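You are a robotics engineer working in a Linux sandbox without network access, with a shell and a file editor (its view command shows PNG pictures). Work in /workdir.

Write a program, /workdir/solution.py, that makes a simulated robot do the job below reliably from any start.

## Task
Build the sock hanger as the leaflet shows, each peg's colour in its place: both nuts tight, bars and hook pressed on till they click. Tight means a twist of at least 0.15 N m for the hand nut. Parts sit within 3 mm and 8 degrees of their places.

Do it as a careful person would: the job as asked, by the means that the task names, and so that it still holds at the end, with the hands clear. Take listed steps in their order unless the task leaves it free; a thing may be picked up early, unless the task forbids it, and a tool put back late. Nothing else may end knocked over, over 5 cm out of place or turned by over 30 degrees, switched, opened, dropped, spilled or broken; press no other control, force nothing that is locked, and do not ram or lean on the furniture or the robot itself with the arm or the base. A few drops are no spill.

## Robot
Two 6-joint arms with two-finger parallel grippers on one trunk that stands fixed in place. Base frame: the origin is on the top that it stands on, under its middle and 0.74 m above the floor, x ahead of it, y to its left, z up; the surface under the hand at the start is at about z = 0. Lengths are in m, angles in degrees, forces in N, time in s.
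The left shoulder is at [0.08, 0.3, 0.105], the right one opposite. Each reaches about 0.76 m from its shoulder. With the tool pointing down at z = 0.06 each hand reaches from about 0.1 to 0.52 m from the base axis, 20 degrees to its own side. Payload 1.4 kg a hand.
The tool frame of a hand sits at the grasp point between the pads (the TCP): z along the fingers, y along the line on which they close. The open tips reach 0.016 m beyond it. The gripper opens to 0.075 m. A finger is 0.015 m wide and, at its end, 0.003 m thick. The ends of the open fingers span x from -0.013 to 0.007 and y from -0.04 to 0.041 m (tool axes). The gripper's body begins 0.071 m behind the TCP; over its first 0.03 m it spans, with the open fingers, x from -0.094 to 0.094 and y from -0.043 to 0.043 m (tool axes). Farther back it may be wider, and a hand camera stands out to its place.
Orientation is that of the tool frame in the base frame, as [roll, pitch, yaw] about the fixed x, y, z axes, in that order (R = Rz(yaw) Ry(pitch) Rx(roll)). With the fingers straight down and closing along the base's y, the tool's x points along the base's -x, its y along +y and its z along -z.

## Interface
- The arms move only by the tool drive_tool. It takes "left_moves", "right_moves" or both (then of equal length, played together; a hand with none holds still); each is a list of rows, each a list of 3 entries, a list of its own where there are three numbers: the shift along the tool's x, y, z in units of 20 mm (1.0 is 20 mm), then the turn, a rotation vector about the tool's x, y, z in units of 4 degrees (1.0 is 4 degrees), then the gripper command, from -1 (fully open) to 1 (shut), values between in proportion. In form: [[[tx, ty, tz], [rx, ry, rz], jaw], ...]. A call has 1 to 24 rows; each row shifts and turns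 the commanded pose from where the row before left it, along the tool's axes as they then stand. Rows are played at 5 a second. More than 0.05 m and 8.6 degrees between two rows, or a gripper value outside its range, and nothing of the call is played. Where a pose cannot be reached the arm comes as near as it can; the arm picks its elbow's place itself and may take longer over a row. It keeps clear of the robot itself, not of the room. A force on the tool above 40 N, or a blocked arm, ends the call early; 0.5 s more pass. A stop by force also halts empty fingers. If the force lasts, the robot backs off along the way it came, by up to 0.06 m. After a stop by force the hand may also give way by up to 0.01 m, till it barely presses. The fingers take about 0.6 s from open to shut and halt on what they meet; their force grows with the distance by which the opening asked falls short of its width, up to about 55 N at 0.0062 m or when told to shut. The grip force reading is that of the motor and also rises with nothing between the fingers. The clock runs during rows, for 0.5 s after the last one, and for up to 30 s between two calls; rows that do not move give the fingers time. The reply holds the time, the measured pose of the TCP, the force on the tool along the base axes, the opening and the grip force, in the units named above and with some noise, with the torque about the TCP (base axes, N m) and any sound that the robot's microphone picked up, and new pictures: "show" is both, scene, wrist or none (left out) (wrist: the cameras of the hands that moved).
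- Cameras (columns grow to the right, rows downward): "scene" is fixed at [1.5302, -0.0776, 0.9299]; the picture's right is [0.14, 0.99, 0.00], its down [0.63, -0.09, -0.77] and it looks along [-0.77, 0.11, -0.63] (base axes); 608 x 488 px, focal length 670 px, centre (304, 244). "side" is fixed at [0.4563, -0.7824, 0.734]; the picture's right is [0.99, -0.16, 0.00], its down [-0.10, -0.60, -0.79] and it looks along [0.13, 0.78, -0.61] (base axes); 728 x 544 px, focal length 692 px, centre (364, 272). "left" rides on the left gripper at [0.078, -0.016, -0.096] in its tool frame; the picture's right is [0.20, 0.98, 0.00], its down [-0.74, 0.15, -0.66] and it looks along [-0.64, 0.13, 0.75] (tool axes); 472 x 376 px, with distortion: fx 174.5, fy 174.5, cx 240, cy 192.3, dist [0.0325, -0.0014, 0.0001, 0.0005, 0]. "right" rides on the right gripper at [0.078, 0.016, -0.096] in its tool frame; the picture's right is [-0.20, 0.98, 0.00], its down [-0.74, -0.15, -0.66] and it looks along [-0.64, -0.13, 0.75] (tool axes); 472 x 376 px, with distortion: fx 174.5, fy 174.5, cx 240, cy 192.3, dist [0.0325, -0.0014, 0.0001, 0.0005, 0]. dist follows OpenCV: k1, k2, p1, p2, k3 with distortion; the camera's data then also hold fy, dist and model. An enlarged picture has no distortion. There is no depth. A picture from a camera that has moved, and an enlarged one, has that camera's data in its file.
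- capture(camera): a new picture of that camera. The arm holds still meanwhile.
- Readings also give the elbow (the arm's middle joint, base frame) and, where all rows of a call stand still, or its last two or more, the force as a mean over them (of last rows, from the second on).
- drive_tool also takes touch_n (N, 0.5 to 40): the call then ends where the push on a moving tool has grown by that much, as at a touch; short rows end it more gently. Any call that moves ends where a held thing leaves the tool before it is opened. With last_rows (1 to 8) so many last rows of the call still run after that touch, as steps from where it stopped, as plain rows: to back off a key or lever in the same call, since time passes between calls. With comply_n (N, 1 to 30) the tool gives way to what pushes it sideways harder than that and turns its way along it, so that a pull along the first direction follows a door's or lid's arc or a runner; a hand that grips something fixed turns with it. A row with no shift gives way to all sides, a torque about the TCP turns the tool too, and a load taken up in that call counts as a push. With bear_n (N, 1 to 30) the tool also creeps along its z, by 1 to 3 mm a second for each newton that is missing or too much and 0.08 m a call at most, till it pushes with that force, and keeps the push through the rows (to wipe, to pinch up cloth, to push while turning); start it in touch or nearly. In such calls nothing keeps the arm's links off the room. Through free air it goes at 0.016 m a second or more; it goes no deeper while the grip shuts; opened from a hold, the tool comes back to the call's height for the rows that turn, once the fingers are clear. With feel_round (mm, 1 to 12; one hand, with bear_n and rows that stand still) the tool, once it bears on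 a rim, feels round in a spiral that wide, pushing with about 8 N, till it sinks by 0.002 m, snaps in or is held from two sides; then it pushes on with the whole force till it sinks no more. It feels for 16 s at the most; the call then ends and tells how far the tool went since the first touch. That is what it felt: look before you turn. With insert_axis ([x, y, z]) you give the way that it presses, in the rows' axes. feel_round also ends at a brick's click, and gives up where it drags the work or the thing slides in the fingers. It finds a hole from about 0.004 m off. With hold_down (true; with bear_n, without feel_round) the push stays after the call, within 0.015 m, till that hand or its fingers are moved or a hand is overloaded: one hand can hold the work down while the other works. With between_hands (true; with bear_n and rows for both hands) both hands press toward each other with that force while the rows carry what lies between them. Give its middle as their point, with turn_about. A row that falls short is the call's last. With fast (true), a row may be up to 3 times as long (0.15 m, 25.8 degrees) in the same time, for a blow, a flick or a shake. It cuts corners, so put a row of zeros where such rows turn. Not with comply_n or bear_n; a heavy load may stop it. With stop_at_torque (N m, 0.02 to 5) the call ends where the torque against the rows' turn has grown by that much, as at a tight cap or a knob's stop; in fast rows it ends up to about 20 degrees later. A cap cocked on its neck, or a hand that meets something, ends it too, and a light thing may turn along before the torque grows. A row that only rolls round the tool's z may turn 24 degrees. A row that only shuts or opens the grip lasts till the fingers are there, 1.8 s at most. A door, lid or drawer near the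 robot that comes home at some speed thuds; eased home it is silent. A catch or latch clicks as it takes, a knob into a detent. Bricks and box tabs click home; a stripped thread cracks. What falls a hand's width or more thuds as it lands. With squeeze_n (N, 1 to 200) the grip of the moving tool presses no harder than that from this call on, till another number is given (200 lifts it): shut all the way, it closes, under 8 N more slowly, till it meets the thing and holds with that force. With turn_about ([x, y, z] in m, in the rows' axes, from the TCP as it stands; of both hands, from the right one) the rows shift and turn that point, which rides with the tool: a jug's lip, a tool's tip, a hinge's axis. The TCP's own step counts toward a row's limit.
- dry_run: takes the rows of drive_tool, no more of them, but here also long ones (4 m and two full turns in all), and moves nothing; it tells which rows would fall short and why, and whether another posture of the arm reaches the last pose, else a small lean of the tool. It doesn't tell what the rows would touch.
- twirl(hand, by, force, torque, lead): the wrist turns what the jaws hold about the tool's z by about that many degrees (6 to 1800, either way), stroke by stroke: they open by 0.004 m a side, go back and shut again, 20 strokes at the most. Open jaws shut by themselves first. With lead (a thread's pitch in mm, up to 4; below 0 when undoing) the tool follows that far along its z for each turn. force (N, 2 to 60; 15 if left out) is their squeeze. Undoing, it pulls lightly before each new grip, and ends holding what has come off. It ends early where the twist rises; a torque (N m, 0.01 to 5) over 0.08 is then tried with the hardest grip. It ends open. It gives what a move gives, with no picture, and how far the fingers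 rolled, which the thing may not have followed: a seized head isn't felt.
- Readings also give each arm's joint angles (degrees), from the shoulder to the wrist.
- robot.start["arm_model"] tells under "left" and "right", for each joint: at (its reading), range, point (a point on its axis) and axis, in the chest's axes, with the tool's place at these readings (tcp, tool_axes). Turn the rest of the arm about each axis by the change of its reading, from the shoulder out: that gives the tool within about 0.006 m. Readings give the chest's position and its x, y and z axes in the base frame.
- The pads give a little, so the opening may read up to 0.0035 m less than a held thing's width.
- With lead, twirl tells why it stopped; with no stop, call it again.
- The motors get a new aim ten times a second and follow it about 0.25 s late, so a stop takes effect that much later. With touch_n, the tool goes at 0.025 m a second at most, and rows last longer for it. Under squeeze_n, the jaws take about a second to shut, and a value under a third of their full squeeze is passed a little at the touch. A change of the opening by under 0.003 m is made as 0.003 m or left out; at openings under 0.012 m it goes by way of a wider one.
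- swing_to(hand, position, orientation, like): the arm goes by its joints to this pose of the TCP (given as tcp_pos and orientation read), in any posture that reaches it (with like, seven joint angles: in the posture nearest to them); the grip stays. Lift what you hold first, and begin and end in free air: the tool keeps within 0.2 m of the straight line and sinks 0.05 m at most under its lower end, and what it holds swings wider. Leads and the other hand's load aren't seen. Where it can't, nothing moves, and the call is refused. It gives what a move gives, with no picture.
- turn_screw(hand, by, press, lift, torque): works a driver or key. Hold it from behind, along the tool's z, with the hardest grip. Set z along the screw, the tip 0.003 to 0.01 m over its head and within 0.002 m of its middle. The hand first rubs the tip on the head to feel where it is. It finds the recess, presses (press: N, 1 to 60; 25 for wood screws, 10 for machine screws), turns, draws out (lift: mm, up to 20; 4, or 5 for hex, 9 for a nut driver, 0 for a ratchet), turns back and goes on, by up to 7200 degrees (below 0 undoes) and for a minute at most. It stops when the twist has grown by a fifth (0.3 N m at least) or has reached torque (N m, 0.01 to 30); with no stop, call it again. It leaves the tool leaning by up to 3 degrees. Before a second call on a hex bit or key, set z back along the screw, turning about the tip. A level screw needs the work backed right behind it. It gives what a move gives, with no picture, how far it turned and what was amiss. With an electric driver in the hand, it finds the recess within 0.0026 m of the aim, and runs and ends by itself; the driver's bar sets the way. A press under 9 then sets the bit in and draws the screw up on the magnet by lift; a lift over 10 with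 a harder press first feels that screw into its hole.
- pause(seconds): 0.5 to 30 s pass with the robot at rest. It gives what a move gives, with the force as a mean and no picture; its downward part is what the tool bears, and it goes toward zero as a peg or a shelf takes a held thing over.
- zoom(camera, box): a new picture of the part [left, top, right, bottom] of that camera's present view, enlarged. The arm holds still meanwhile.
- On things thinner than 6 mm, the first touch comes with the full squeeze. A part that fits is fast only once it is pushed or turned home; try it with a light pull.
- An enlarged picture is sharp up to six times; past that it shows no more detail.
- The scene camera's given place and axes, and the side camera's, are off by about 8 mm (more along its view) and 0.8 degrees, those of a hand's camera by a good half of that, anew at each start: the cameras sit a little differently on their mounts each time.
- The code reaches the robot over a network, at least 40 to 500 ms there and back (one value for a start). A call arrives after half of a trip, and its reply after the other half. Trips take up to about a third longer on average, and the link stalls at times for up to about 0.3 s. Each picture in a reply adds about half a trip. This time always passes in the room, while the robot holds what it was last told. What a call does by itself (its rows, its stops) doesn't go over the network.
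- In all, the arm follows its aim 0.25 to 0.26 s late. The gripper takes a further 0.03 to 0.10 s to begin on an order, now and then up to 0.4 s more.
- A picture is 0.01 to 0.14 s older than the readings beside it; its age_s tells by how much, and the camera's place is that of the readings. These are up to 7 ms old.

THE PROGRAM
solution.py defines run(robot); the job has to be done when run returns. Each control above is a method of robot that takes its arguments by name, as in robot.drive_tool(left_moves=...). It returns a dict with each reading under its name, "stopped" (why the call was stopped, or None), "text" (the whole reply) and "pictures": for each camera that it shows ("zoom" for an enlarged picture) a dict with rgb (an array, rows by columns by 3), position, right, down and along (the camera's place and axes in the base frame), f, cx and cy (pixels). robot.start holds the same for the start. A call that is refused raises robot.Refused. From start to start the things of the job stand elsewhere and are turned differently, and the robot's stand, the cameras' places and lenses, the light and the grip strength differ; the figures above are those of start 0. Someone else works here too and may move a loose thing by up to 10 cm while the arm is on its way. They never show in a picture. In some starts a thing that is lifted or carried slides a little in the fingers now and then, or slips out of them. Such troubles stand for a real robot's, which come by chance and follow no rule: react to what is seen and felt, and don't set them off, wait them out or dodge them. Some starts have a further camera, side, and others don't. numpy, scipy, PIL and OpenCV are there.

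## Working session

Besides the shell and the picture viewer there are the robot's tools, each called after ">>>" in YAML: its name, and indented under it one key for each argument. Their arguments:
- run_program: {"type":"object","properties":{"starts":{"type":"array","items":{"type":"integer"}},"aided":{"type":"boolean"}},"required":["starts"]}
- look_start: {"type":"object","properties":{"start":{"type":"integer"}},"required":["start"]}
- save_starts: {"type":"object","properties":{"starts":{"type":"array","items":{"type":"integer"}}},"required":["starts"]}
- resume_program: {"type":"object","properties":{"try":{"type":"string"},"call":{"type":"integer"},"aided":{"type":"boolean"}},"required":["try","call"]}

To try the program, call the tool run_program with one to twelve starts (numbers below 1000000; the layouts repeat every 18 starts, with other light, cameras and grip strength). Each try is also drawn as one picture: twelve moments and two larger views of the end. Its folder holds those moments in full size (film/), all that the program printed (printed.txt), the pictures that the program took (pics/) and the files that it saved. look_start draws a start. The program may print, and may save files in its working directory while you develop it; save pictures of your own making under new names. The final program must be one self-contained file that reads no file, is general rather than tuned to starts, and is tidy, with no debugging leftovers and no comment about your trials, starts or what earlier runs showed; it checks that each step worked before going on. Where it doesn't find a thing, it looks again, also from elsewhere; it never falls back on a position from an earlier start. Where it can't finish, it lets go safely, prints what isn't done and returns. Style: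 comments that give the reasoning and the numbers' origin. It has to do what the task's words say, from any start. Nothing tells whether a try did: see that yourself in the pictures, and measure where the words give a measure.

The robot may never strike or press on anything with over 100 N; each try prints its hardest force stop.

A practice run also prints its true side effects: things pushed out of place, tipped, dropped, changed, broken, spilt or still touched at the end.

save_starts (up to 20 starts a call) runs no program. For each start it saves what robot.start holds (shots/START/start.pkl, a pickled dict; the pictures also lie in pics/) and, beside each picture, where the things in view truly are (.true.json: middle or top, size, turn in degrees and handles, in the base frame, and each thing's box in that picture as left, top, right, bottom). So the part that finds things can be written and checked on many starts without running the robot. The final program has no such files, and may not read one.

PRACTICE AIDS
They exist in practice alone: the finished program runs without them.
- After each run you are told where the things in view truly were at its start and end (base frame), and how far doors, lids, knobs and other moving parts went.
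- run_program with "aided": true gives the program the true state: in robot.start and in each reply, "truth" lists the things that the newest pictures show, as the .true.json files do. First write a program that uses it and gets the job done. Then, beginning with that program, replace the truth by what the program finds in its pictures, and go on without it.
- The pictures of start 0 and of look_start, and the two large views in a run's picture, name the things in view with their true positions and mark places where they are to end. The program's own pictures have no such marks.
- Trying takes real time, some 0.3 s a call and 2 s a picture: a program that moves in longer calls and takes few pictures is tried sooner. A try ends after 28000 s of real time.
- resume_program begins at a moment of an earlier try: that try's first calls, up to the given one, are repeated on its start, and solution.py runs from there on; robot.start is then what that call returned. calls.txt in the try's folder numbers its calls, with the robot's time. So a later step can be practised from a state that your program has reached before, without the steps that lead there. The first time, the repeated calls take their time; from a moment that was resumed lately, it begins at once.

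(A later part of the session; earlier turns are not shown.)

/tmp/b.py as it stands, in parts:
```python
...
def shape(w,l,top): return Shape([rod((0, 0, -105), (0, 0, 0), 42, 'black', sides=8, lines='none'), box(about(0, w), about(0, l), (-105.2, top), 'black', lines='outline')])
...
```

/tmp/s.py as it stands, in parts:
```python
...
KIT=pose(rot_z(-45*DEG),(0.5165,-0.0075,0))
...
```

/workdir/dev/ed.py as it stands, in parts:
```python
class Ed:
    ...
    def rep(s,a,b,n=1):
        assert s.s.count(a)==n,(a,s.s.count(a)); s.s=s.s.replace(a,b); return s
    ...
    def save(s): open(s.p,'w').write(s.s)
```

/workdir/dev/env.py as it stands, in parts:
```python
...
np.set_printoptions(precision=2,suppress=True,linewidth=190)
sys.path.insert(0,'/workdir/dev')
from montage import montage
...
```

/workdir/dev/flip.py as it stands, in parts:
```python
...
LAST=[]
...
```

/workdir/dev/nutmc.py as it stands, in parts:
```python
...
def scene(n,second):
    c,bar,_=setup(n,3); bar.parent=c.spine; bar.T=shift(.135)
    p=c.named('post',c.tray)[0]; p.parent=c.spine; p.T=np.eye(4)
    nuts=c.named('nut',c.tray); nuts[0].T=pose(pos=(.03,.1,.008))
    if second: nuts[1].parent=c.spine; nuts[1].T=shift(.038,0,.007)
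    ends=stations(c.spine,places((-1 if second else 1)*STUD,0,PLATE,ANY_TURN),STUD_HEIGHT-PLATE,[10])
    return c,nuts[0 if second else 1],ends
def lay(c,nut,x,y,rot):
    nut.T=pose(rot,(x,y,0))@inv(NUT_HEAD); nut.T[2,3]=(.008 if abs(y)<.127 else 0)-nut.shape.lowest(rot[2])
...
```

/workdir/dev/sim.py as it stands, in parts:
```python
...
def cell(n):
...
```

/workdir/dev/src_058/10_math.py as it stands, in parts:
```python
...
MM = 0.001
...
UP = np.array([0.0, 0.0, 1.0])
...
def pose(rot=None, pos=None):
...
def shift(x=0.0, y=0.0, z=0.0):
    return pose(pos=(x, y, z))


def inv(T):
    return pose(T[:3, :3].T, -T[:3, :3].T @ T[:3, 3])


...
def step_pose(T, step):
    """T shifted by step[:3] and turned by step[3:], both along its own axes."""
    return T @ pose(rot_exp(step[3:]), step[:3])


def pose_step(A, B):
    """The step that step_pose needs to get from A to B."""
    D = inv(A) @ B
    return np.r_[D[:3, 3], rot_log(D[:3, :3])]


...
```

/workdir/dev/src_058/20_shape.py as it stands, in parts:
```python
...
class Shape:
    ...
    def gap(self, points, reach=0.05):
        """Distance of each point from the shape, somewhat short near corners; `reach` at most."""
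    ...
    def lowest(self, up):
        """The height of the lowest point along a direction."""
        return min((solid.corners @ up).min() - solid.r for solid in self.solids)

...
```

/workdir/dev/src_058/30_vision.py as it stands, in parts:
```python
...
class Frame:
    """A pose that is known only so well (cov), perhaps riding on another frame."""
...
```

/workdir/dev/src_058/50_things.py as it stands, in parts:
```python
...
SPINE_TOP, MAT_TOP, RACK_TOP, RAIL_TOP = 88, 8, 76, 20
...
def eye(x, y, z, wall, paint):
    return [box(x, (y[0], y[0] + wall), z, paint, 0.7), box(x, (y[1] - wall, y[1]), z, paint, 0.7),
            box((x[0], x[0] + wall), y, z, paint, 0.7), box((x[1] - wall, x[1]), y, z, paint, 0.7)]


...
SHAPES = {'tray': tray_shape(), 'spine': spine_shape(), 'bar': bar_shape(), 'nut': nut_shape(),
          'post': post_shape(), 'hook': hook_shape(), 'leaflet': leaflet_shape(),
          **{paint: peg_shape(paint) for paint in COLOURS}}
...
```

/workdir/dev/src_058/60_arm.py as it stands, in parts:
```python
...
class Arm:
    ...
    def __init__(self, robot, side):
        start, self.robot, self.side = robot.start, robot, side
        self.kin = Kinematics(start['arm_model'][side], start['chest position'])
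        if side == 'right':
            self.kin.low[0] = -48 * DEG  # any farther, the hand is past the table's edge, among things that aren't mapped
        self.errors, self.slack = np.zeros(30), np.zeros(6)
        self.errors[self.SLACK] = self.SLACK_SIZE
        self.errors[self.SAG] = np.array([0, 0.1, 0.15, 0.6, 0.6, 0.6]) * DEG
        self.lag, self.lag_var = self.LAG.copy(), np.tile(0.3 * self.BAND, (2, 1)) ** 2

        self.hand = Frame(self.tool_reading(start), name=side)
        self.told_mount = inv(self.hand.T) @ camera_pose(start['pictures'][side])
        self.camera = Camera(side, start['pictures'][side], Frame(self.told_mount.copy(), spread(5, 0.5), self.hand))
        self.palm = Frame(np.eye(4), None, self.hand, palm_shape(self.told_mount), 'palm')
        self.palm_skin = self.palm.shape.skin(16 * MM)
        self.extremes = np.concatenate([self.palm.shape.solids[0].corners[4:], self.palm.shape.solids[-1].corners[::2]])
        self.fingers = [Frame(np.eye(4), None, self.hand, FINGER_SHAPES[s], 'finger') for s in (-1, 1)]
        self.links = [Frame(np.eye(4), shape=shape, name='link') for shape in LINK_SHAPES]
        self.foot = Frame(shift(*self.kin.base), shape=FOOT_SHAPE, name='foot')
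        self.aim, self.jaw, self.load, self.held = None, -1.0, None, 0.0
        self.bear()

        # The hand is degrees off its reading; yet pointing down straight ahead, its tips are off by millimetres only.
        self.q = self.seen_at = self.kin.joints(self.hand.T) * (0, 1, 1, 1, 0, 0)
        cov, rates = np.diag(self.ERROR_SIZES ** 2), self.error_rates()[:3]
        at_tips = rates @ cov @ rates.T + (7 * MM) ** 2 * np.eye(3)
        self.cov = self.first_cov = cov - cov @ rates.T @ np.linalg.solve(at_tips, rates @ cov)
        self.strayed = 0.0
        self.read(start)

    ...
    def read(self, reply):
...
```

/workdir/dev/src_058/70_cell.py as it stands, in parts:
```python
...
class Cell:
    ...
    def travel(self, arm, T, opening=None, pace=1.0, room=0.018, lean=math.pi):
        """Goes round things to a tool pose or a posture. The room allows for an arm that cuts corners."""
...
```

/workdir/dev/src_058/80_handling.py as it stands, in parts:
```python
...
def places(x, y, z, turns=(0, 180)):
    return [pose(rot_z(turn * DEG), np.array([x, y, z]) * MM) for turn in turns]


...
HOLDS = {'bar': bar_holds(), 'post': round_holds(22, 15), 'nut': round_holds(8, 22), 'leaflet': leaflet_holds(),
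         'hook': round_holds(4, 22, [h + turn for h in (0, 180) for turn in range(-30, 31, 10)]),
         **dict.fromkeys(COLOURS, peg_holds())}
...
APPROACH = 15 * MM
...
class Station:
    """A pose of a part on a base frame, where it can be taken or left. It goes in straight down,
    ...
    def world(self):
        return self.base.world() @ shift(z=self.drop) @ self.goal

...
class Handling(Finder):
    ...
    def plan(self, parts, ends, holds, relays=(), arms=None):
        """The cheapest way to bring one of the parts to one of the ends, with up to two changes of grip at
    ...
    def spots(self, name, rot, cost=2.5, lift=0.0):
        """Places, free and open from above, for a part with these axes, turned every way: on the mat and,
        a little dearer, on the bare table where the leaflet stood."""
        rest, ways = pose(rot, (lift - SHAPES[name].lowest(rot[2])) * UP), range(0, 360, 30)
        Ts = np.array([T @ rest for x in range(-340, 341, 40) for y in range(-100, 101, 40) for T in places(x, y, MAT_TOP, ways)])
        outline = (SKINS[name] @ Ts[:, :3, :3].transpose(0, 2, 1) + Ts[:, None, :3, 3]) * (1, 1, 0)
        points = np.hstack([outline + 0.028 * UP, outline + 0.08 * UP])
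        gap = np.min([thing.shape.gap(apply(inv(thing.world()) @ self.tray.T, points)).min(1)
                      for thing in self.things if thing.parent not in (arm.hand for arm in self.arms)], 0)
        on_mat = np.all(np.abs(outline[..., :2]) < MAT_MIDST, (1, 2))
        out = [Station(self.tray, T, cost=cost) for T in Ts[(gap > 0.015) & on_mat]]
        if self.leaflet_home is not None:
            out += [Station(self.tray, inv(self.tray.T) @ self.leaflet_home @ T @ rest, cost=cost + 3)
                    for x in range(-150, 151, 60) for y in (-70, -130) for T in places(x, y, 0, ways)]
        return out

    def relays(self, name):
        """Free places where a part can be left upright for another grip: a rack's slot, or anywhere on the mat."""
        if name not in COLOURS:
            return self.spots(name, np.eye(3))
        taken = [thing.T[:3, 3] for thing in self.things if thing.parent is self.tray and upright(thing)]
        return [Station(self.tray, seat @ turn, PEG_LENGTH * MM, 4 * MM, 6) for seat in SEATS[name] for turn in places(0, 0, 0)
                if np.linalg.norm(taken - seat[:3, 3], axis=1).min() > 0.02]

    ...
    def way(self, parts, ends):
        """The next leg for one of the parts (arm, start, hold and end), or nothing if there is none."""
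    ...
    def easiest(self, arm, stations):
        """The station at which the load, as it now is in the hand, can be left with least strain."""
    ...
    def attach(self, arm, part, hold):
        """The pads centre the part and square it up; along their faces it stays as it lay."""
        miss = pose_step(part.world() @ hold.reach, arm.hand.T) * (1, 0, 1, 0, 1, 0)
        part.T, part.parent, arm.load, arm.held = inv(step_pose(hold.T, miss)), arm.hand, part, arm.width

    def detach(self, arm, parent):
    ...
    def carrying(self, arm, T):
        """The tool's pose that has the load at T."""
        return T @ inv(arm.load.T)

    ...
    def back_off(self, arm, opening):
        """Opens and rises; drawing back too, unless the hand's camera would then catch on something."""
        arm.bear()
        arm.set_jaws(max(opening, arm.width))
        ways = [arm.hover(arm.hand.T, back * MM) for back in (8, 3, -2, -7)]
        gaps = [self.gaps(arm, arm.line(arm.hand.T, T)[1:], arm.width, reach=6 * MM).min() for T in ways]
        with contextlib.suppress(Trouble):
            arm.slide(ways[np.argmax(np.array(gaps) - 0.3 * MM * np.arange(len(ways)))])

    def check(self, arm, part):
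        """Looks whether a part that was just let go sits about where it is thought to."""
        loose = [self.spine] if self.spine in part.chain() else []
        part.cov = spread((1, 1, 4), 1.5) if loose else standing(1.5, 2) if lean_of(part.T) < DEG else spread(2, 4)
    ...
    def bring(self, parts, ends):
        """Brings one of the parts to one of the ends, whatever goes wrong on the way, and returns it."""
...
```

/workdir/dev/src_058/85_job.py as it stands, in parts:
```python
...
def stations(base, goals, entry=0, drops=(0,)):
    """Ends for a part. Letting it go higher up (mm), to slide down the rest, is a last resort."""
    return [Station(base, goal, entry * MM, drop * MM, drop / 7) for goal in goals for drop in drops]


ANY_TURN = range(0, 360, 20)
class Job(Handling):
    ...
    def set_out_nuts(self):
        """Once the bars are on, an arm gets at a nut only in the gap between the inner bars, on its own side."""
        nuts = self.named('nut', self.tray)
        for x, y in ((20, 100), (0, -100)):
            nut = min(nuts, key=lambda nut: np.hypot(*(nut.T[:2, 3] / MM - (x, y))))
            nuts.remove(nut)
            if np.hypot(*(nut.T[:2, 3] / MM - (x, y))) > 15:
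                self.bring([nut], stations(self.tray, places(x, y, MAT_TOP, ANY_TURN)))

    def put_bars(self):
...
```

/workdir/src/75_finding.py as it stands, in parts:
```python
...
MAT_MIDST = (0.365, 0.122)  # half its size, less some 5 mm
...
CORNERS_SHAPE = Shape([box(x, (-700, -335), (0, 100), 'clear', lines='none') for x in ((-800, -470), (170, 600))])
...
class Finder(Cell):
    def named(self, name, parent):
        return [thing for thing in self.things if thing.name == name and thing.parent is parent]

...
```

```bash
cd /workdir; python3 - <<'E'
import sys; sys.path.insert(0,'/workdir/dev')
from ed import Ed
e=Ed('src/80_handling.py')
e.rep("""        part.T, part.parent, arm.load, arm.held = inv(step_pose(hold.T, miss)), arm.hand, part, arm.width
""","""        part.T = arm.taken = inv(step_pose(hold.T, miss))
        part.parent, arm.load, arm.held = arm.hand, part, arm.width
""")
e.rep("""        with contextlib.suppress(Trouble):
            if arm.load is not None:
                rots = [(inv(self.tray.T) @ thing.world())[:3, :3] for thing in [part] + back]
                spot = self.easiest(arm, back + [spot for rot in rots for spot in self.spots(part.name, rot)])
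                self.travel(arm, self.carrying(arm, shift(z=APPROACH) @ spot.world()))
""","""        for in_hand in (part.T, arm.taken):  # the views may have misjudged how it lies in the hand
            with contextlib.suppress(Trouble):
                if arm.load is not None:
                    part.T = in_hand
                    rots = [(inv(self.tray.T) @ thing.world())[:3, :3] for thing in [part] + back]
                    spot = self.easiest(arm, back + [spot for rot in rots for spot in self.spots(part.name, rot)])
                    self.travel(arm, self.carrying(arm, shift(z=APPROACH) @ spot.world()))
                    break
""")
e.save()
e=Ed('src/60_arm.py')
e.rep("""        self.aim, self.jaw, self.load, self.held = None, -1.0, None, 0.0
""","""        self.aim, self.jaw = None, -1.0
        self.load, self.held, self.taken = None, 0.0, None  # what it holds; its width and pose in the hand when it was taken
""")
e.save()
E
grep -n "TENONS\b" src/50_things.py | head -3; sed -n 1,132p src/50_things.py; cat dev/env.py
```

```text
8:TENONS, STUD, SPINE_EYE, BAR_EYE, BAR_END, BEAM = (80, 135), 38, 170.1, 81.8, 94.7, 14
42:        for x in side * np.array(TENONS):


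# ---------------------------------------------------------------- the things and the hand

# All sizes are in mm, measured on enlarged pictures. In the frames of the tray (the mat with
# its wooden holders) and of the spine, x runs along the spine, from the racks to the rails.
SPINE_TOP, MAT_TOP, RACK_TOP, RAIL_TOP = 88, 8, 76, 20
TENONS, STUD, SPINE_EYE, BAR_EYE, BAR_END, BEAM = (80, 135), 38, 170.1, 81.8, 94.7, 14
TENON_HEIGHT, STUD_HEIGHT, PLATE, COLUMN_TOP, POST_TOP = 10, 24, 7, 46, 59
PEG_LENGTH, PEG_HEAD, NUT_HEIGHT = 58, 15, 22
RACK_ROWS, RACK_PITCH = (-228, -272), 46
COLOURS = ('blue', 'yellow', 'red')  # the pegs go by these names


def eye(x, y, z, wall, paint):
    return [box(x, (y[0], y[0] + wall), z, paint, 0.7), box(x, (y[1] - wall, y[1]), z, paint, 0.7),
            box((x[0], x[0] + wall), y, z, paint, 0.7), box((x[1] - wall, x[1]), y, z, paint, 0.7)]


def hole(x, z, radius):
    return rod((x, 0, z - 0.1), (x, 0, z + 0.02), radius, 'hole', lines='outline')


def tray_shape():
    solids = [box(about(0, 740), about(0, 255), (-3, MAT_TOP), 'mat', 3.5),
              box((-600, 470), (-450, 190), (-5, 0), 'table', lines='none')]
    for side in (-1, 1):
        block = about(side * 107.5, 16.2)
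        solids += [box(block, about(0, 40.2), (MAT_TOP, SPINE_TOP - BEAM), 'wood', 0.5),
                   box(block, (10.35, 20.1), (71, 84), 'wood', 0.5), box(block, (-20.1, -10.35), (71, 84), 'wood', 0.5),
                   box((211.7, 358), about(side * 45, 10.6), (MAT_TOP, RAIL_TOP), 'wood', 0.5)]
        solids += [box(about(x, 20), (side * 118, side * 109.8), (MAT_TOP, 74), 'wood', 0.5) for x in RACK_ROWS]
    return Shape(solids + [box(about(x, 20.2), about(0, 236), (68, RACK_TOP), 'wood', 0.5) for x in RACK_ROWS])


def spine_shape():
    solids = [box(about(0, 323), about(0, 20.6), (-BEAM, 0), 'white', 1.9)]
    for side in (-1, 1):
        solids += eye(about(side * SPINE_EYE, 19.4), about(0, 25.4), (-BEAM, 0), 3.7, 'white')
        x = side * STUD
        solids += [rod((x, 0, 0), (x, 0, 22.2), 2.9, 'brass'), rod((x, 0, 22.2), (x, 0, STUD_HEIGHT), 2.9, 'brass', 2)]
        for x in side * np.array(TENONS):
            solids += [box(about(x, 8), about(0, 8), (-1, 8), 'white', lines='outline'),
                       taper(about(x, 8), about(0, 8), 8, about(x, 6.3), about(0, 6.3), TENON_HEIGHT, 'white')]
    return Shape(solids)


def bar_shape():
    solids = [box(about(0, 12.9), about(0, 140), (0, BEAM), 'teal', 1.6),
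              box(about(0, 17), about(0, 16.3), (0, BEAM), 'teal', 0.7)]
    for side in (-1, 1):
        solids += eye(about(0, 19.7), about(side * BAR_EYE, 25.7), (0, BEAM), 4, 'teal')
    return Shape(solids)


def peg_shape(paint):
    widths = [(17.3, 0), (17.3, 16.7), (11.4, 34.8), (13.15, 42.2), (7.65, PEG_LENGTH)]
    return Shape([box(about(0, 13.7), about(0, 23.6), (0, PEG_HEAD), paint, 1.8)] +
                 [taper(about(0, 10.3), about(0, w0), -z0, about(0, 10.3), about(0, w1), -z1, paint)
                  for (w0, z0), (w1, z1) in zip(widths, widths[1:])])


def nut_shape():
    return Shape([rod((0, 0, 0), (0, 0, 7), 7.1, 'steel'), rod((0, 0, 7), (0, 0, 21), 11, 'orange', sides=24),
                  rod((0, 0, 21), (0, 0, NUT_HEIGHT), 11, 'orange', 10.2, sides=24), hole(0, NUT_HEIGHT, 3)])


def post_shape():
    return Shape([box(about(0, 100), about(0, 22.2), (0, PLATE), 'grey', 0.5),
                  rod((0, 0, PLATE), (0, 0, COLUMN_TOP), 7.5, 'grey'), rod((0, 0, COLUMN_TOP), (0, 0, 57.5), 5, 'grey'),
                  rod((0, 0, 57.5), (0, 0, POST_TOP), 5, 'grey', 4.1), hole(-STUD, PLATE, 3.4), hole(STUD, PLATE, 3.4)])


def hook_shape():
    bend = [(19.2 * math.cos(a), 0, 58.4 + 19.2 * math.sin(a)) for a in np.linspace(239.5, -21, 11) * DEG]
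    wire = [(0, 0, 20.5), (0, 0, 33.2)] + bend
    return Shape([rod((0, 0, 0), (0, 0, 20.5), 11, 'white')] +
                 [rod(a, b, 4, 'white', sides=12, lines='outline') for a, b in zip(wire, wire[1:])])


# The leaflet's frame lies under the middle of its front edge, with y to the reader.
LEAFLET_WIDTH, LEAFLET_SLOPE, LEAFLET_DEPTH, BOARD = 423, 301, 191, 3
LEAFLET_BOARD = pose(rot_x(30 * DEG), (0, 0, 4 * MM))


def leaflet_shape():
    board = box(about(0, LEAFLET_WIDTH), (-BOARD, 0), (0, LEAFLET_SLOPE), 'paper')
    return Shape([Solid(*np.split(apply(LEAFLET_BOARD, board.corners), 2), 'paper', lines='outline'),
                  box(about(0, 420), (-LEAFLET_DEPTH, -3), (0, 4), 'paper', lines='outline'),
                  *(taper(about(x, 3), (-182, -4), 4, about(x, 3), about(-117, 3), 196, 'paper', 'none') for x in (-130, 130))])


SHAPES = {'tray': tray_shape(), 'spine': spine_shape(), 'bar': bar_shape(), 'nut': nut_shape(),
          'post': post_shape(), 'hook': hook_shape(), 'leaflet': leaflet_shape(),
          **{paint: peg_shape(paint) for paint in COLOURS}}
SKINS = {name: shape.skin(0.03 if name == 'leaflet' else 0.008) for name, shape in SHAPES.items() if name != 'tray'}

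# Sections of a finger along the tool's z: z, both ends in x, inner and outer face from the pad.
FINGER = [(13, -5.2, 6, 0.1, 2.1), (11, -7.3, 6.4, 0.2, 2.4), (-3, -19.8, 6.4, 0.4, 4.6),
          (-17, -32.5, 6.6, 1.2, 7.7), (-31, -44.5, 6.5, 2, 13.9), (-45, -61.6, 7, 3.3, 19.6),
          (-58, -95, 5, 4, 28), (-69, -95, 5, 4, 28)]
TIP, FULL_OPENING = 16, 75 * MM  # the tips touch things a little beyond where they are seen to end


def finger_shape(side):
    rings = [np.array(oblong((x0, x1), (side * y0, side * y1), z)) * MM for z, x0, x1, y0, y1 in FINGER]
    return Shape([Solid(a, b, 'black', lines='outline' if b[0, 2] > -50 * MM else 'none')
                  for a, b in zip(rings, rings[1:])])


def palm_shape(mount):
    """The gripper's body, and the camera on its stalk: a 20 mm cube just behind the lens."""
    cube = box(about(0, 21), about(0, 21), about(-15.5, 21), 'black').corners
    return Shape([box((-95, 7), about(0, 90), (-88, -67), 'black', lines='none'),
                  rod((-44, 0, -88), (-44, 0, -195), 28.2, 'black', lines='outline'),
                  rod((-20, 0, -116), apply(mount, cube.mean(0)) / MM, 6, 'clear', sides=4, lines='none'),
                  Solid(*np.split(apply(mount, cube), 2), 'clear', lines='none')])


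FINGER_SHAPES = {side: finger_shape(side) for side in (-1, 1)}
FINGER_SKINS = {side: np.r_[FINGER_SHAPES[side].skin(11 * MM),
                            np.array([(x, side * y, TIP) for x in (-5, 6) for y in (0, 3)]) * MM] for side in (-1, 1)}

# The arm's three links and its foot as round bars, and the post between the arms.
LINK_RADIUS = 0.046
LINK_SHAPES = [Shape([rod((0, 0, -30), (0, 0, length / MM + 30), LINK_RADIUS / MM, 'white', sides=8, lines='none')])
               for length in (UPPER_ARM, FOREARM, WRIST)]
FOOT_SHAPE = Shape([rod((0, 0, -105), (0, 0, 0), 42, 'black', sides=8, lines='none'),
                    box(about(0, 69.4), about(0, 199), (-105.2, -104.5), 'black', lines='outline'),
                    box(about(0, 76), about(0, 204), (-105, -35), 'clear', lines='none')])
TRUNK_SHAPE = Shape([rod((0, 0, z0), (0, 0, z1), r0, 'black', r1, sides=12, lines='none')
                     for z0, z1, r0, r1 in ((0, 50, 51, 51), (50, 115, 46, 27), (115, 900, 22, 22))])
import sys,os,json,glob,pickle,time,itertools
SRC=sorted(glob.glob('/workdir/src/*.py'))
for _f in SRC: exec(compile(open(_f).read(),_f,'exec'))
np.set_printoptions(precision=2,suppress=True,linewidth=190)
sys.path.insert(0,'/workdir/dev')
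from montage import montage
KIT=pose(rot_z(-45*DEG),(0.5165,-0.0075,0))
def at(u,v,z,a=0): return KIT@pose(rot_z(a*DEG),np.array([u,v,z])*MM)
def loadpic(f):
    j=json.load(open(f[:-4]+'.json')); j['rgb']=cv2.imread(f)[:,:,::-1].copy()
    if 'dist' in j:
        K=np.array([[j['f'],0,j['cx']-.5],[0,j['fy'],j['cy']-.5],[0,0,1]]); j['rgb']=cv2.undistort(j['rgb'],K,np.array(j['dist']))
    return j
def overlay(view,bodies,scene,scale=1,spacing=3):
    im=cv2.resize(view.rgb[:,:,::-1].copy(),None,fx=scale,fy=scale,interpolation=cv2.INTER_CUBIC)
    scene=[b for b in scene if view.shows(b)]
    for b in bodies:
        if not view.shows(b): continue
        o=Outline(view,b,scene,spacing/scale)
        for (u,v),pl in zip(o.start,o.plain):
            im[min(int((v+.5)*scale),im.shape[0]-1),min(int((u+.5)*scale),im.shape[1]-1)]=(0,255,0) if pl else (255,0,255)
            if scale<=1: im[min(int((v+.5)*scale)+1,im.shape[0]-1),min(int((u+.5)*scale),im.shape[1]-1)]=(0,255,0) if pl else (255,0,255)
    return im
MMD=np.array([1e3]*3+[1/DEG]*3)
```

```bash
cd /workdir; cat > dev/nutmap.py <<'E'
# map of where an upright nut can be brought to a stud once bars and post are on
exec(open("/workdir/dev/nutmc.py").read().split("\nif __name__")[0])
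n=int(sys.argv[1]); second=int(sys.argv[2])
for y in (-190,-165,-145,-110,-85,-60,-35,35,60,85,110,145,170):
    row=[]
    for x in range(-120,121,30):
        c,nut,ends=scene(n,second)
        for o in c.named('nut',c.tray):
            if o is not nut: o.T=pose(pos=(-.33,.1,.008))
        lay(c,nut,x*MM,y*MM,np.eye(3))
        if c.tray.shape.gap(np.array([[x*MM,y*MM,.03]]))[0]<.014: row.append('   . '); continue
        w=c.plan([nut],ends,HOLDS['nut'])
        if w[0]>8: w=c.plan([nut],ends,HOLDS['nut'],c.relays('nut'))
        row.append('  -- ' if len(w)==1 else '%4.0f%s'%(w[0],w[1].side[0]))
    print('%5d'%y,''.join(row),flush=True)
E
export OMP_NUM_THREADS=1 OPENBLAS_NUM_THREADS=1
(timeout 550 python3 dev/nutmap.py 3 0 > /tmp/nm0.txt 2>&1 &) ; timeout 550 python3 dev/nutmap.py 3 1 > /tmp/nm1.txt 2>&1; sleep 5; cat /tmp/nm0.txt; echo; cat /tmp/nm1.txt
```

```text
 -190    3r   3r   3r   3r   3r   3r   3r   3r   3r
 -165    3r   3r   3r   3r   3r   3r   3r   3r   3r
 -145    3r   3r   3r   3r   3r   3r   3r   3r   3r
 -110    3r   3r   3r   3r   3r   3r   3r   3r   3r
  -85   -- 3156r   3r   3r   3r   3r   3r  --   -- 
  -60   --   --    5r   3r   3r   3r   6l  --   -- 
  -35   --   --   --    3r   3r   3r  --   --   -- 
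   35   --   --   --   --   --   --   --   --   -- 
   60   --   --   --   27l  --    4l  12l  --   -- 
   85   --   --   --   --   11l   3l   5l  --   -- 
  110   11l   8l  16l  --    6l   3l   5l  --   -- 
  145    5l   9l  15l  34l   5l   5l 110l  --   -- 
  170    3l   3l   3l   3l   3l   4l   7l  --   -- 

 -190    2l   2l   2l   2l   2l   2r   2r   2r   2r
 -165    2l   2l   2l   2l   2l   2r   2r   2r   2r
 -145    2l   2r   2r   2r   2r   2r   2r   2r   2r
 -110    2r   2r   2r   2r   2r   2r   2r   2r   2r
  -85   -- 3156r   3r   2r   2r   2r   3r  --   -- 
  -60   --   --    5r   2r   2r   2r   5l  --   -- 
  -35   --   --   --    3r   2r   3r  --   --   -- 
   35   --   --   --   --   --   --   --   --   -- 
   60   --   --   --   26l  --    4l  11l  --   -- 
   85   --   --   --   --    7l   3l   4l  --   -- 
  110   10l   7l  15l  --    6l   3l   4l  --   -- 
  145    4l   6l  13l  30l   5l   4l 109l  --   -- 
```

```bash
cd /workdir; ls runs | sed 's/_.*//' | uniq -c | tail -25; grep -H "not where it was" runs/0[345]*/printed.txt runs/0[345]*/trace.txt 2>/dev/null | grep -v "Trying again.*" | cut -c1-150 | head -70; grep -H "not where it was" runs/05[58]*/printed.txt
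```

```text
      1 033
      1 034
      1 035
     12 036
     10 037
     12 038
     12 039
      1 040
     12 041
      1 042
     12 043
     12 044
     12 045
     10 046
      3 048
     10 049
      1 050
      1 051
      1 052
      1 053
     10 054
     11 055
     12 056
     12 057
     12 058
runs/038_start6/printed.txt:the yellow is not where it was left
runs/038_start9/printed.txt:the bar is not where it was
runs/039_start1/printed.txt:the bar is not where it was
runs/039_start1/printed.txt:the bar is not where it was
runs/039_start1/printed.txt:the bar is not where it was
runs/039_start9/printed.txt:the nut is not where it was
runs/041_start0/printed.txt:the bar is not where it was left
runs/041_start1/printed.txt:the bar is not where it was
runs/041_start15/printed.txt:the nut is not where it was
runs/041_start15/printed.txt:the bar is not where it was
runs/041_start17/printed.txt:the bar is not where it was
runs/041_start3/printed.txt:the leaflet is not where it was
runs/041_start3/printed.txt:the leaflet is not where it was
runs/041_start3/printed.txt:the leaflet is not where it was
runs/041_start3/printed.txt:the leaflet is not where it was
runs/041_start4/printed.txt:the blue is not where it was
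runs/041_start8/printed.txt:the nut is not where it was
runs/041_start8/printed.txt:the nut is not where it was
runs/041_start8/printed.txt:the nut is not where it was
runs/041_start8/printed.txt:the nut is not where it was
runs/041_start8/printed.txt:the nut is not where it was
runs/041_start8/printed.txt:the nut is not where it was
runs/041_start8/printed.txt:the nut is not where it was
runs/041_start8/printed.txt:the nut is not where it was
runs/041_start8/printed.txt:the nut is not where it was
runs/041_start8/printed.txt:the nut is not where it was
runs/041_start8/printed.txt:the nut is not where it was
runs/041_start8/printed.txt:the nut is not where it was
runs/041_start8/printed.txt:the nut is not where it was
runs/041_start8/printed.txt:the nut is not where it was
runs/043_start0/printed.txt:the leaflet is not where it was left
runs/043_start0/printed.txt:the bar is not where it was
runs/043_start1/printed.txt:the hook is not where it was
runs/043_start14/printed.txt:the leaflet is not where it was
runs/043_start14/printed.txt:the leaflet is not where it was
runs/043_start15/printed.txt:the leaflet is not where it was
runs/043_start17/printed.txt:the bar is not where it was left
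runs/043_start17/printed.txt:the bar is not where it was left
runs/043_start2/printed.txt:the leaflet is not where it was
runs/043_start3/printed.txt:the leaflet is not where it was left
runs/043_start8/printed.txt:the hook is not where it was left
runs/043_start8/printed.txt:the hook is not where it was left
runs/043_start8/printed.txt:the hook is not where it was
runs/043_start9/printed.txt:the hook is not where it was
runs/044_start0/printed.txt:the bar is not where it was
runs/044_start0/printed.txt:the bar is not where it was
runs/044_start0/printed.txt:the bar is not where it was
runs/044_start0/printed.txt:the bar is not where it was
runs/044_start17/printed.txt:the bar is not where it was
runs/044_start3/printed.txt:the leaflet is not where it was
runs/045_start3/printed.txt:the leaflet is not where it was
runs/045_start3/printed.txt:the leaflet is not where it was
runs/045_start3/printed.txt:the leaflet is not where it was
runs/045_start4/printed.txt:the blue is not where it was
runs/045_start4/printed.txt:the blue is not where it was
runs/045_start6/printed.txt:the bar is not where it was
runs/045_start7/printed.txt:the nut is not where it was
runs/046_start18/printed.txt:the bar is not where it was left
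runs/046_start25/printed.txt:the post is not where it was
runs/046_start27/printed.txt:the nut is not where it was
runs/049_start19/printed.txt:the bar is not where it was left
runs/049_start19/printed.txt:the bar is not where it was
runs/049_start19/printed.txt:the bar is not where it was
runs/049_start19/printed.txt:the bar is not where it was
runs/049_start19/printed.txt:the bar is not where it was
runs/049_start19/printed.txt:the bar is not where it was
runs/049_start19/printed.txt:the bar is not where it was
runs/049_start19/printed.txt:the bar is not where it was
runs/049_start19/printed.txt:the bar is not where it was
runs/049_start19/printed.txt:the bar is not where it was
runs/055_start812346/printed.txt:Trying again, as the bar is not where it was left.
runs/055_start812346/printed.txt:Trying again, as the bar is not where it was left.
runs/055_start812346/printed.txt:Trying again, as the bar is not where it was.
runs/058_start111/printed.txt:Trying again, as the nut is not where it was.
```

```bash
cd /workdir; for r in runs/0{39,41,44,45,46,49,54}_*; do f=$r/trace.txt; [ -f $f ] || continue; grep -n -E "TROUBLE the (nut|post|hook|blue|yellow|red) is not where it was$" $f | head -1 | while IFS=: read n rest; do echo "== $r: $rest"; head -$n $f | grep -E "checkpoint" | tail -1;  head -$n $f | grep -E "\] plan " | tail -1 | cut -c1-200; tail -n +$n $f | grep -E "\] locate" | head -2 | tail -1; done; done
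```

```text
== runs/039_start9: [57 123s] TROUBLE the nut is not where it was
[54 112s] checkpoint parked
[54 112s] plan nut 1.3 199 [('left', [-30.0, 100.0, 8.0], (41, 16)), ('left', [0.0, -100.0, 8.0], (41, 0))]
[64 132s] locate nut 1.12 [-74.05  49.66   8.     0.    -0.   -78.71]
== runs/041_start15: [64 123s] TROUBLE the nut is not where it was
[61 114s] checkpoint parked
[61 114s] plan nut 0.8 214 [('left', [-30.0, 100.0, 8.0], (38, 18), 64), ('left', [-0.0, -100.0, 8.0], (38, 0), 67)]
[75 131s] locate nut 1.13 [-95.35  33.18   7.99   0.01   0.   175.84]
== runs/041_start4: [651 1043s] TROUBLE the blue is not where it was
[620 1002s] checkpoint nut2
[644 1036s] plan blue 8.4 75 [('left', [-272.0, 0.0, 76.0], (74, -1), 140), ('left', [134.0, 82.0, 108.0], (72, 0), 36)]
[662 1057s] locate blue 1.25 [-272.    0.   76.    0.    0.    0.]
== runs/041_start8: [497 658s] TROUBLE the nut is not where it was
[355 427s] checkpoint post
[487 628s] plan nut 19.1 886 [('left', [39.0, 12.0, 90.0], (85, -46), 71), ('left', [38.0, 0.0, 105.0], (72, 69), 32)]
[519 694s] locate nut 0.98 [ 39.62  16.31  89.2  -16.59  -8.47  44.69]
== runs/045_start4: [710 1094s] TROUBLE the blue is not where it was
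[701 1086s] checkpoint nut2
[701 1086s] plan blue 7.6 188 [('left', [-272.0, -0.0, 76.0], (74, -1), 140), ('left', [134.0, 80.0, 108.0], (77, -1), 42)]
[721 1110s] locate blue 1.23 [-272.   -0.   76.   -0.    0.   -0.]
== runs/045_start7: [572 734s] TROUBLE the nut is not where it was
[568 722s] checkpoint nut1
[568 722s] plan nut 2.7 136 [('left', [30.0, 100.0, 8.0], (47, -13), 51), ('left', [-37.0, -0.0, 106.0], (47, 10), 74)]
[584 750s] locate nut 1.15 [ 42.56  33.89   8.03  -0.02   0.03 -37.42]
== runs/046_start25: [328 382s] TROUBLE the post is not where it was
[325 373s] checkpoint bars
[325 373s] plan post 82.1 116 [('right', [251.0, -26.0, 45.0], (49, 12), 53), ('right', [86.0, -231.0, 13.0], (49, 71), 122)]
[336 389s] locate post 0.61 [ 148.33 -157.64    7.98   -0.     -0.01 -126.56]
== runs/046_start27: [51 106s] TROUBLE the nut is not where it was
[48 99s] checkpoint parked
[48 99s] plan nut 0.8 170 [('left', [-31.0, 100.0, 8.0], (35, 15), 60), ('left', [0.0, -100.0, 8.0], (35, 0), 64)]
[59 115s] locate nut 1.12 [ -87.3    81.15    7.99   -0.01    0.   -131.51]
== runs/049_start29: [68 132s] TROUBLE the nut is not where it was
[64 123s] checkpoint parked
[64 123s] plan nut 0.8 178 [('left', [-29.0, 100.0, 8.0], (38, 10), 63), ('left', [0.0, -100.0, 8.0], (38, 10), 67)]
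[79 145s] locate nut 1.06 [-108.91  105.36    8.      0.      0.     72.05]
== runs/054_start37: [651 1005s] TROUBLE the nut is not where it was
[647 994s] checkpoint nut1
[647 994s] plan nut 3.1 110 [('left', [30.0, 100.0, 8.0], (50, -19), 43), ('left', [-37.0, -1.0, 106.0], (50, 9), 77)]
[663 1022s] locate nut 1.21 [48.36 47.92  8.05 -0.    0.04  6.44]
```

```bash
cd /workdir; python3 - <<'E'
import sys; sys.path.insert(0,'/workdir/dev')
from ed import Ed
e=Ed('src/85_job.py')
e.rep('''        """Once the bars are on, an arm gets at a nut only in the gap between the inner bars, on its own side."""
        nuts = self.named('nut', self.tray)
        for x, y in ((20, 100), (0, -100)):
            nut = min(nuts, key=lambda nut: np.hypot(*(nut.T[:2, 3] / MM - (x, y))))
            nuts.remove(nut)
            if np.hypot(*(nut.T[:2, 3] / MM - (x, y))) > 15:
                self.bring([nut], stations(self.tray, places(x, y, MAT_TOP, ANY_TURN)))
''','''        """Once the bars are on, they keep the hands from most of the mat beside the spine. So the nuts are laid
        ready in the open, where the leaflet stood, and far enough apart for a hand to pass between them."""
        nuts, table = self.named('nut', self.tray), inv(self.tray.T) @ self.leaflet_home
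        for x in (110, 20):
            nuts.remove(self.bring(nuts, stations(self.tray, table @ places(x, -20, 0, ANY_TURN))))
''')
e.save()
e=Ed('src/80_handling.py')
e.rep('''        rest, ways = pose(rot, (lift - SHAPES[name].lowest(rot[2])) * UP), range(0, 360, 30)
        Ts = np.array([T @ rest for x in range(-340, 341, 40) for y in range(-100, 101, 40) for T in places(x, y, MAT_TOP, ways)])
        outline''','''        rest, ways = pose(rot, (lift - SHAPES[name].lowest(rot[2])) * UP), range(0, 360, 30)
        Ts = [T for x in range(-340, 341, 40) for y in range(-100, 101, 40) for T in places(x, y, MAT_TOP, ways)]
        if self.leaflet_home is not None:
            table = inv(self.tray.T) @ self.leaflet_home
            Ts += [table @ T for x in range(-150, 151, 60) for y in (-70, -130) for T in places(x, y, 0, ways)]
        bare, Ts = np.array(Ts)[:, 2, 3] < MAT_TOP * MM / 2, Ts @ rest
        outline''')
e.rep('''        on_mat = np.all(np.abs(outline[..., :2]) < MAT_MIDST, (1, 2))
        out = [Station(self.tray, T, cost=cost) for T in Ts[(gap > 0.015) & on_mat]]
        if self.leaflet_home is not None:
            out += [Station(self.tray, inv(self.tray.T) @ self.leaflet_home @ T @ rest, cost=cost + 3)
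                    for x in range(-150, 151, 60) for y in (-70, -130) for T in places(x, y, 0, ways)]
        return out
''','''        free = (gap > 0.015) & (bare | np.all(np.abs(outline[..., :2]) < MAT_MIDST, (1, 2)))
        return [Station(self.tray, T, cost=cost + 3 * dear) for T, dear in zip(Ts[free], bare[free])]
''')
e.save()
E
sed -n '/def spots/,/def relays/p' src/80_handling.py
cat > /tmp/t1.py <<'E'
exec(open("/workdir/dev/nutmc.py").read().split("\nif __name__")[0])
for n in range(18):
    c=cell(n); L=c.leaflet.T.copy(); c.leaflet_home=L; c.leaflet.T=PARK.copy()
    c.stand.insert(0, Frame(c.tray.T.copy(), shape=CORNERS_SHAPE, name='corners'))
    nuts=c.named('nut',c.tray); table=inv(c.tray.T)@L; out=[]
    for x in (110,20):
        w=c.way(nuts,stations(c.tray,table@places(x,-20,0,ANY_TURN))); p=w[1].part; nuts.remove(p); p.T=w[3].goal.copy()
        out.append((float(LAST[2]),LAST[4]))
    print(n,(pose_step(KIT,L)*MMD)[[0,1,5]].round(),out, len(c.spots('bar',np.eye(3))),flush=True)
E
export OMP_NUM_THREADS=1 OPENBLAS_NUM_THREADS=1; python3 /tmp/t1.py
```

```text
    def spots(self, name, rot, cost=2.5, lift=0.0):
        """Places, free and open from above, for a part with these axes, turned every way: on the mat and,
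        a little dearer, on the bare table where the leaflet stood."""
        rest, ways = pose(rot, (lift - SHAPES[name].lowest(rot[2])) * UP), range(0, 360, 30)
        Ts = [T for x in range(-340, 341, 40) for y in range(-100, 101, 40) for T in places(x, y, MAT_TOP, ways)]
        if self.leaflet_home is not None:
            table = inv(self.tray.T) @ self.leaflet_home
            Ts += [table @ T for x in range(-150, 151, 60) for y in (-70, -130) for T in places(x, y, 0, ways)]
        bare, Ts = np.array(Ts)[:, 2, 3] < MAT_TOP * MM / 2, Ts @ rest
        outline = (SKINS[name] @ Ts[:, :3, :3].transpose(0, 2, 1) + Ts[:, None, :3, 3]) * (1, 1, 0)
        points = np.hstack([outline + 0.028 * UP, outline + 0.08 * UP])
        gap = np.min([thing.shape.gap(apply(inv(thing.world()) @ self.tray.T, points)).min(1)
                      for thing in self.things if thing.parent not in (arm.hand for arm in self.arms)], 0)
        free = (gap > 0.015) & (bare | np.all(np.abs(outline[..., :2]) < MAT_MIDST, (1, 2)))
        return [Station(self.tray, T, cost=cost + 3 * dear) for T, dear in zip(Ts[free], bare[free])]

    def relays(self, name):
0 [ -56. -172.   -1.] [(1.100000023841858, [('left', [-30.0, 100.0, 8.0], (47, 10), 77), ('left', [54.0, -193.0, 0.0], (47, -11), 60)]), (1.100000023841858, [('left', [30.0, 100.0, 8.0], (47, 10), 56), ('left', [-36.0, -192.0, 0.0], (47, -11), 91)])] 166
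1 [-111. -196.   13.] [(0.8999999761581421, [('left', [-30.0, 100.0, 8.0], (38, 10), 62), ('left', [1.0, -191.0, 0.0], (38, -17), 65)]), (1.100000023841858, [('left', [30.0, 100.0, 8.0], (47, 10), 56), ('left', [-87.0, -211.0, 0.0], (47, -17), 103)])] 166
2 [ -80. -176.    7.] [(1.0, [('left', [-30.0, 100.0, 8.0], (41, 10), 67), ('left', [32.0, -182.0, 0.0], (41, -3), 59)]), (1.100000023841858, [('left', [30.0, 100.0, 8.0], (47, 10), 56), ('left', [-57.0, -193.0, 0.0], (47, -3), 96)])] 166
3 [ -64. -166.   -4.] [(1.100000023841858, [('left', [-30.0, 100.0, 8.0], (44, 10), 72), ('left', [45.0, -193.0, -0.0], (44, -14), 58)]), (1.100000023841858, [('left', [30.0, 100.0, 8.0], (47, 10), 56), ('left', [-45.0, -187.0, -0.0], (47, -14), 93)])] 164
4 [ -78. -163.    0.] [(1.0, [('left', [-30.0, 100.0, 8.0], (41, 10), 67), ('left', [32.0, -182.0, 0.0], (41, -10), 59)]), (1.100000023841858, [('left', [30.0, 100.0, 8.0], (47, 10), 56), ('left', [-58.0, -183.0, 0.0], (47, -10), 97)])] 166
5 [ -74. -164.    2.] [(1.0, [('left', [-30.0, 100.0, 8.0], (44, 10), 72), ('left', [37.0, -179.0, -0.0], (44, -8), 63)]), (1.100000023841858, [('left', [30.0, 100.0, 8.0], (47, 10), 56), ('left', [-53.0, -183.0, -0.0], (47, -8), 96)])] 166
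6 [ -63. -173.    0.] [(1.100000023841858, [('left', [-30.0, 100.0, 8.0], (44, 10), 72), ('left', [47.0, -193.0, -0.0], (44, -10), 58)]), (1.100000023841858, [('left', [30.0, 100.0, 8.0], (47, 10), 56), ('left', [-43.0, -193.0, -0.0], (47, -10), 93)])] 166
7 [ -67. -164.   -2.] [(1.0, [('left', [-30.0, 100.0, 8.0], (44, 10), 72), ('left', [43.0, -188.0, -0.0], (44, -12), 60)]), (1.100000023841858, [('left', [30.0, 100.0, 8.0], (47, 10), 56), ('left', [-47.0, -185.0, -0.0], (47, -12), 94)])] 166
8 [ -72. -174.    1.] [(1.0, [('left', [-30.0, 100.0, 8.0], (44, 10), 72), ('left', [38.0, -192.0, 0.0], (44, -9), 61)]), (1.100000023841858, [('left', [30.0, 100.0, 8.0], (47, 10), 56), ('left', [-52.0, -194.0, 0.0], (47, -9), 95)])] 166
9 [ -67. -164.   -8.] [(1.0, [('left', [-30.0, 100.0, 8.0], (44, 10), 72), ('left', [39.0, -200.0, -0.0], (44, -18), 60)]), (1.100000023841858, [('left', [30.0, 100.0, 8.0], (47, 10), 56), ('left', [-50.0, -187.0, -0.0], (47, -18), 94)])] 162
10 [ -74. -166.   -5.] [(1.0, [('left', [-30.0, 100.0, 8.0], (44, 10), 72), ('left', [34.0, -195.0, -0.0], (44, -15), 62)]), (1.100000023841858, [('left', [30.0, 100.0, 8.0], (47, 10), 56), ('left', [-56.0, -188.0, 0.0], (47, -15), 96)])] 164
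11 [ -62. -163.   -9.] [(1.100000023841858, [('left', [-30.0, 100.0, 8.0], (44, 10), 72), ('left', [43.0, -201.0, 0.0], (44, 1), 58)]), (1.100000023841858, [('left', [30.0, 100.0, 8.0], (47, 10), 56), ('left', [-46.0, -186.0, 0.0], (47, 1), 93)])] 162
12 [ -53. -176.    1.] [(1.100000023841858, [('left', [-30.0, 100.0, 8.0], (47, 10), 77), ('left', [57.0, -194.0, -0.0], (47, -9), 59)]), (1.100000023841858, [('left', [30.0, 100.0, 8.0], (47, 10), 56), ('left', [-33.0, -195.0, -0.0], (47, -9), 90)])] 166
13 [ -87. -163.   -3.] [(0.8999999761581421, [('left', [-30.0, 100.0, 8.0], (41, 10), 67), ('left', [22.0, -189.0, -0.0], (41, -13), 62)]), (1.100000023841858, [('left', [30.0, 100.0, 8.0], (47, 10), 56), ('left', [-68.0, -184.0, -0.0], (47, -13), 100)])] 164
14 [ -88. -177.    7.] [(0.8999999761581421, [('left', [-30.0, 100.0, 8.0], (41, 10), 67), ('left', [24.0, -184.0, 0.0], (41, -3), 62)]), (1.100000023841858, [('left', [30.0, 100.0, 8.0], (47, 10), 56), ('left', [-66.0, -195.0, 0.0], (47, -3), 98)])] 166
15 [ -87. -171.    1.] [(0.8999999761581421, [('left', [-30.0, 100.0, 8.0], (41, 10), 67), ('left', [23.0, -189.0, -0.0], (41, -9), 62)]), (1.100000023841858, [('left', [30.0, 100.0, 8.0], (47, 10), 56), ('left', [-67.0, -191.0, -0.0], (47, -9), 99)])] 166
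16 [ -74. -182.    9.] [(1.0, [('left', [-30.0, 100.0, 8.0], (44, 10), 72), ('left', [38.0, -185.0, -0.0], (44, -1), 61)]), (1.100000023841858, [('left', [30.0, 100.0, 8.0], (47, 10), 56), ('left', [-51.0, -199.0, 0.0], (47, -1), 94)])] 166
17 [ -63. -169.   -5.] [(1.100000023841858, [('left', [-30.0, 100.0, 8.0], (44, 10), 72), ('left', [45.0, -198.0, -0.0], (44, -15), 58)]), (1.100000023841858, [('left', [30.0, 100.0, 8.0], (47, 10), 56), ('left', [-45.0, -190.0, -0.0], (47, -15), 93)])] 164
```

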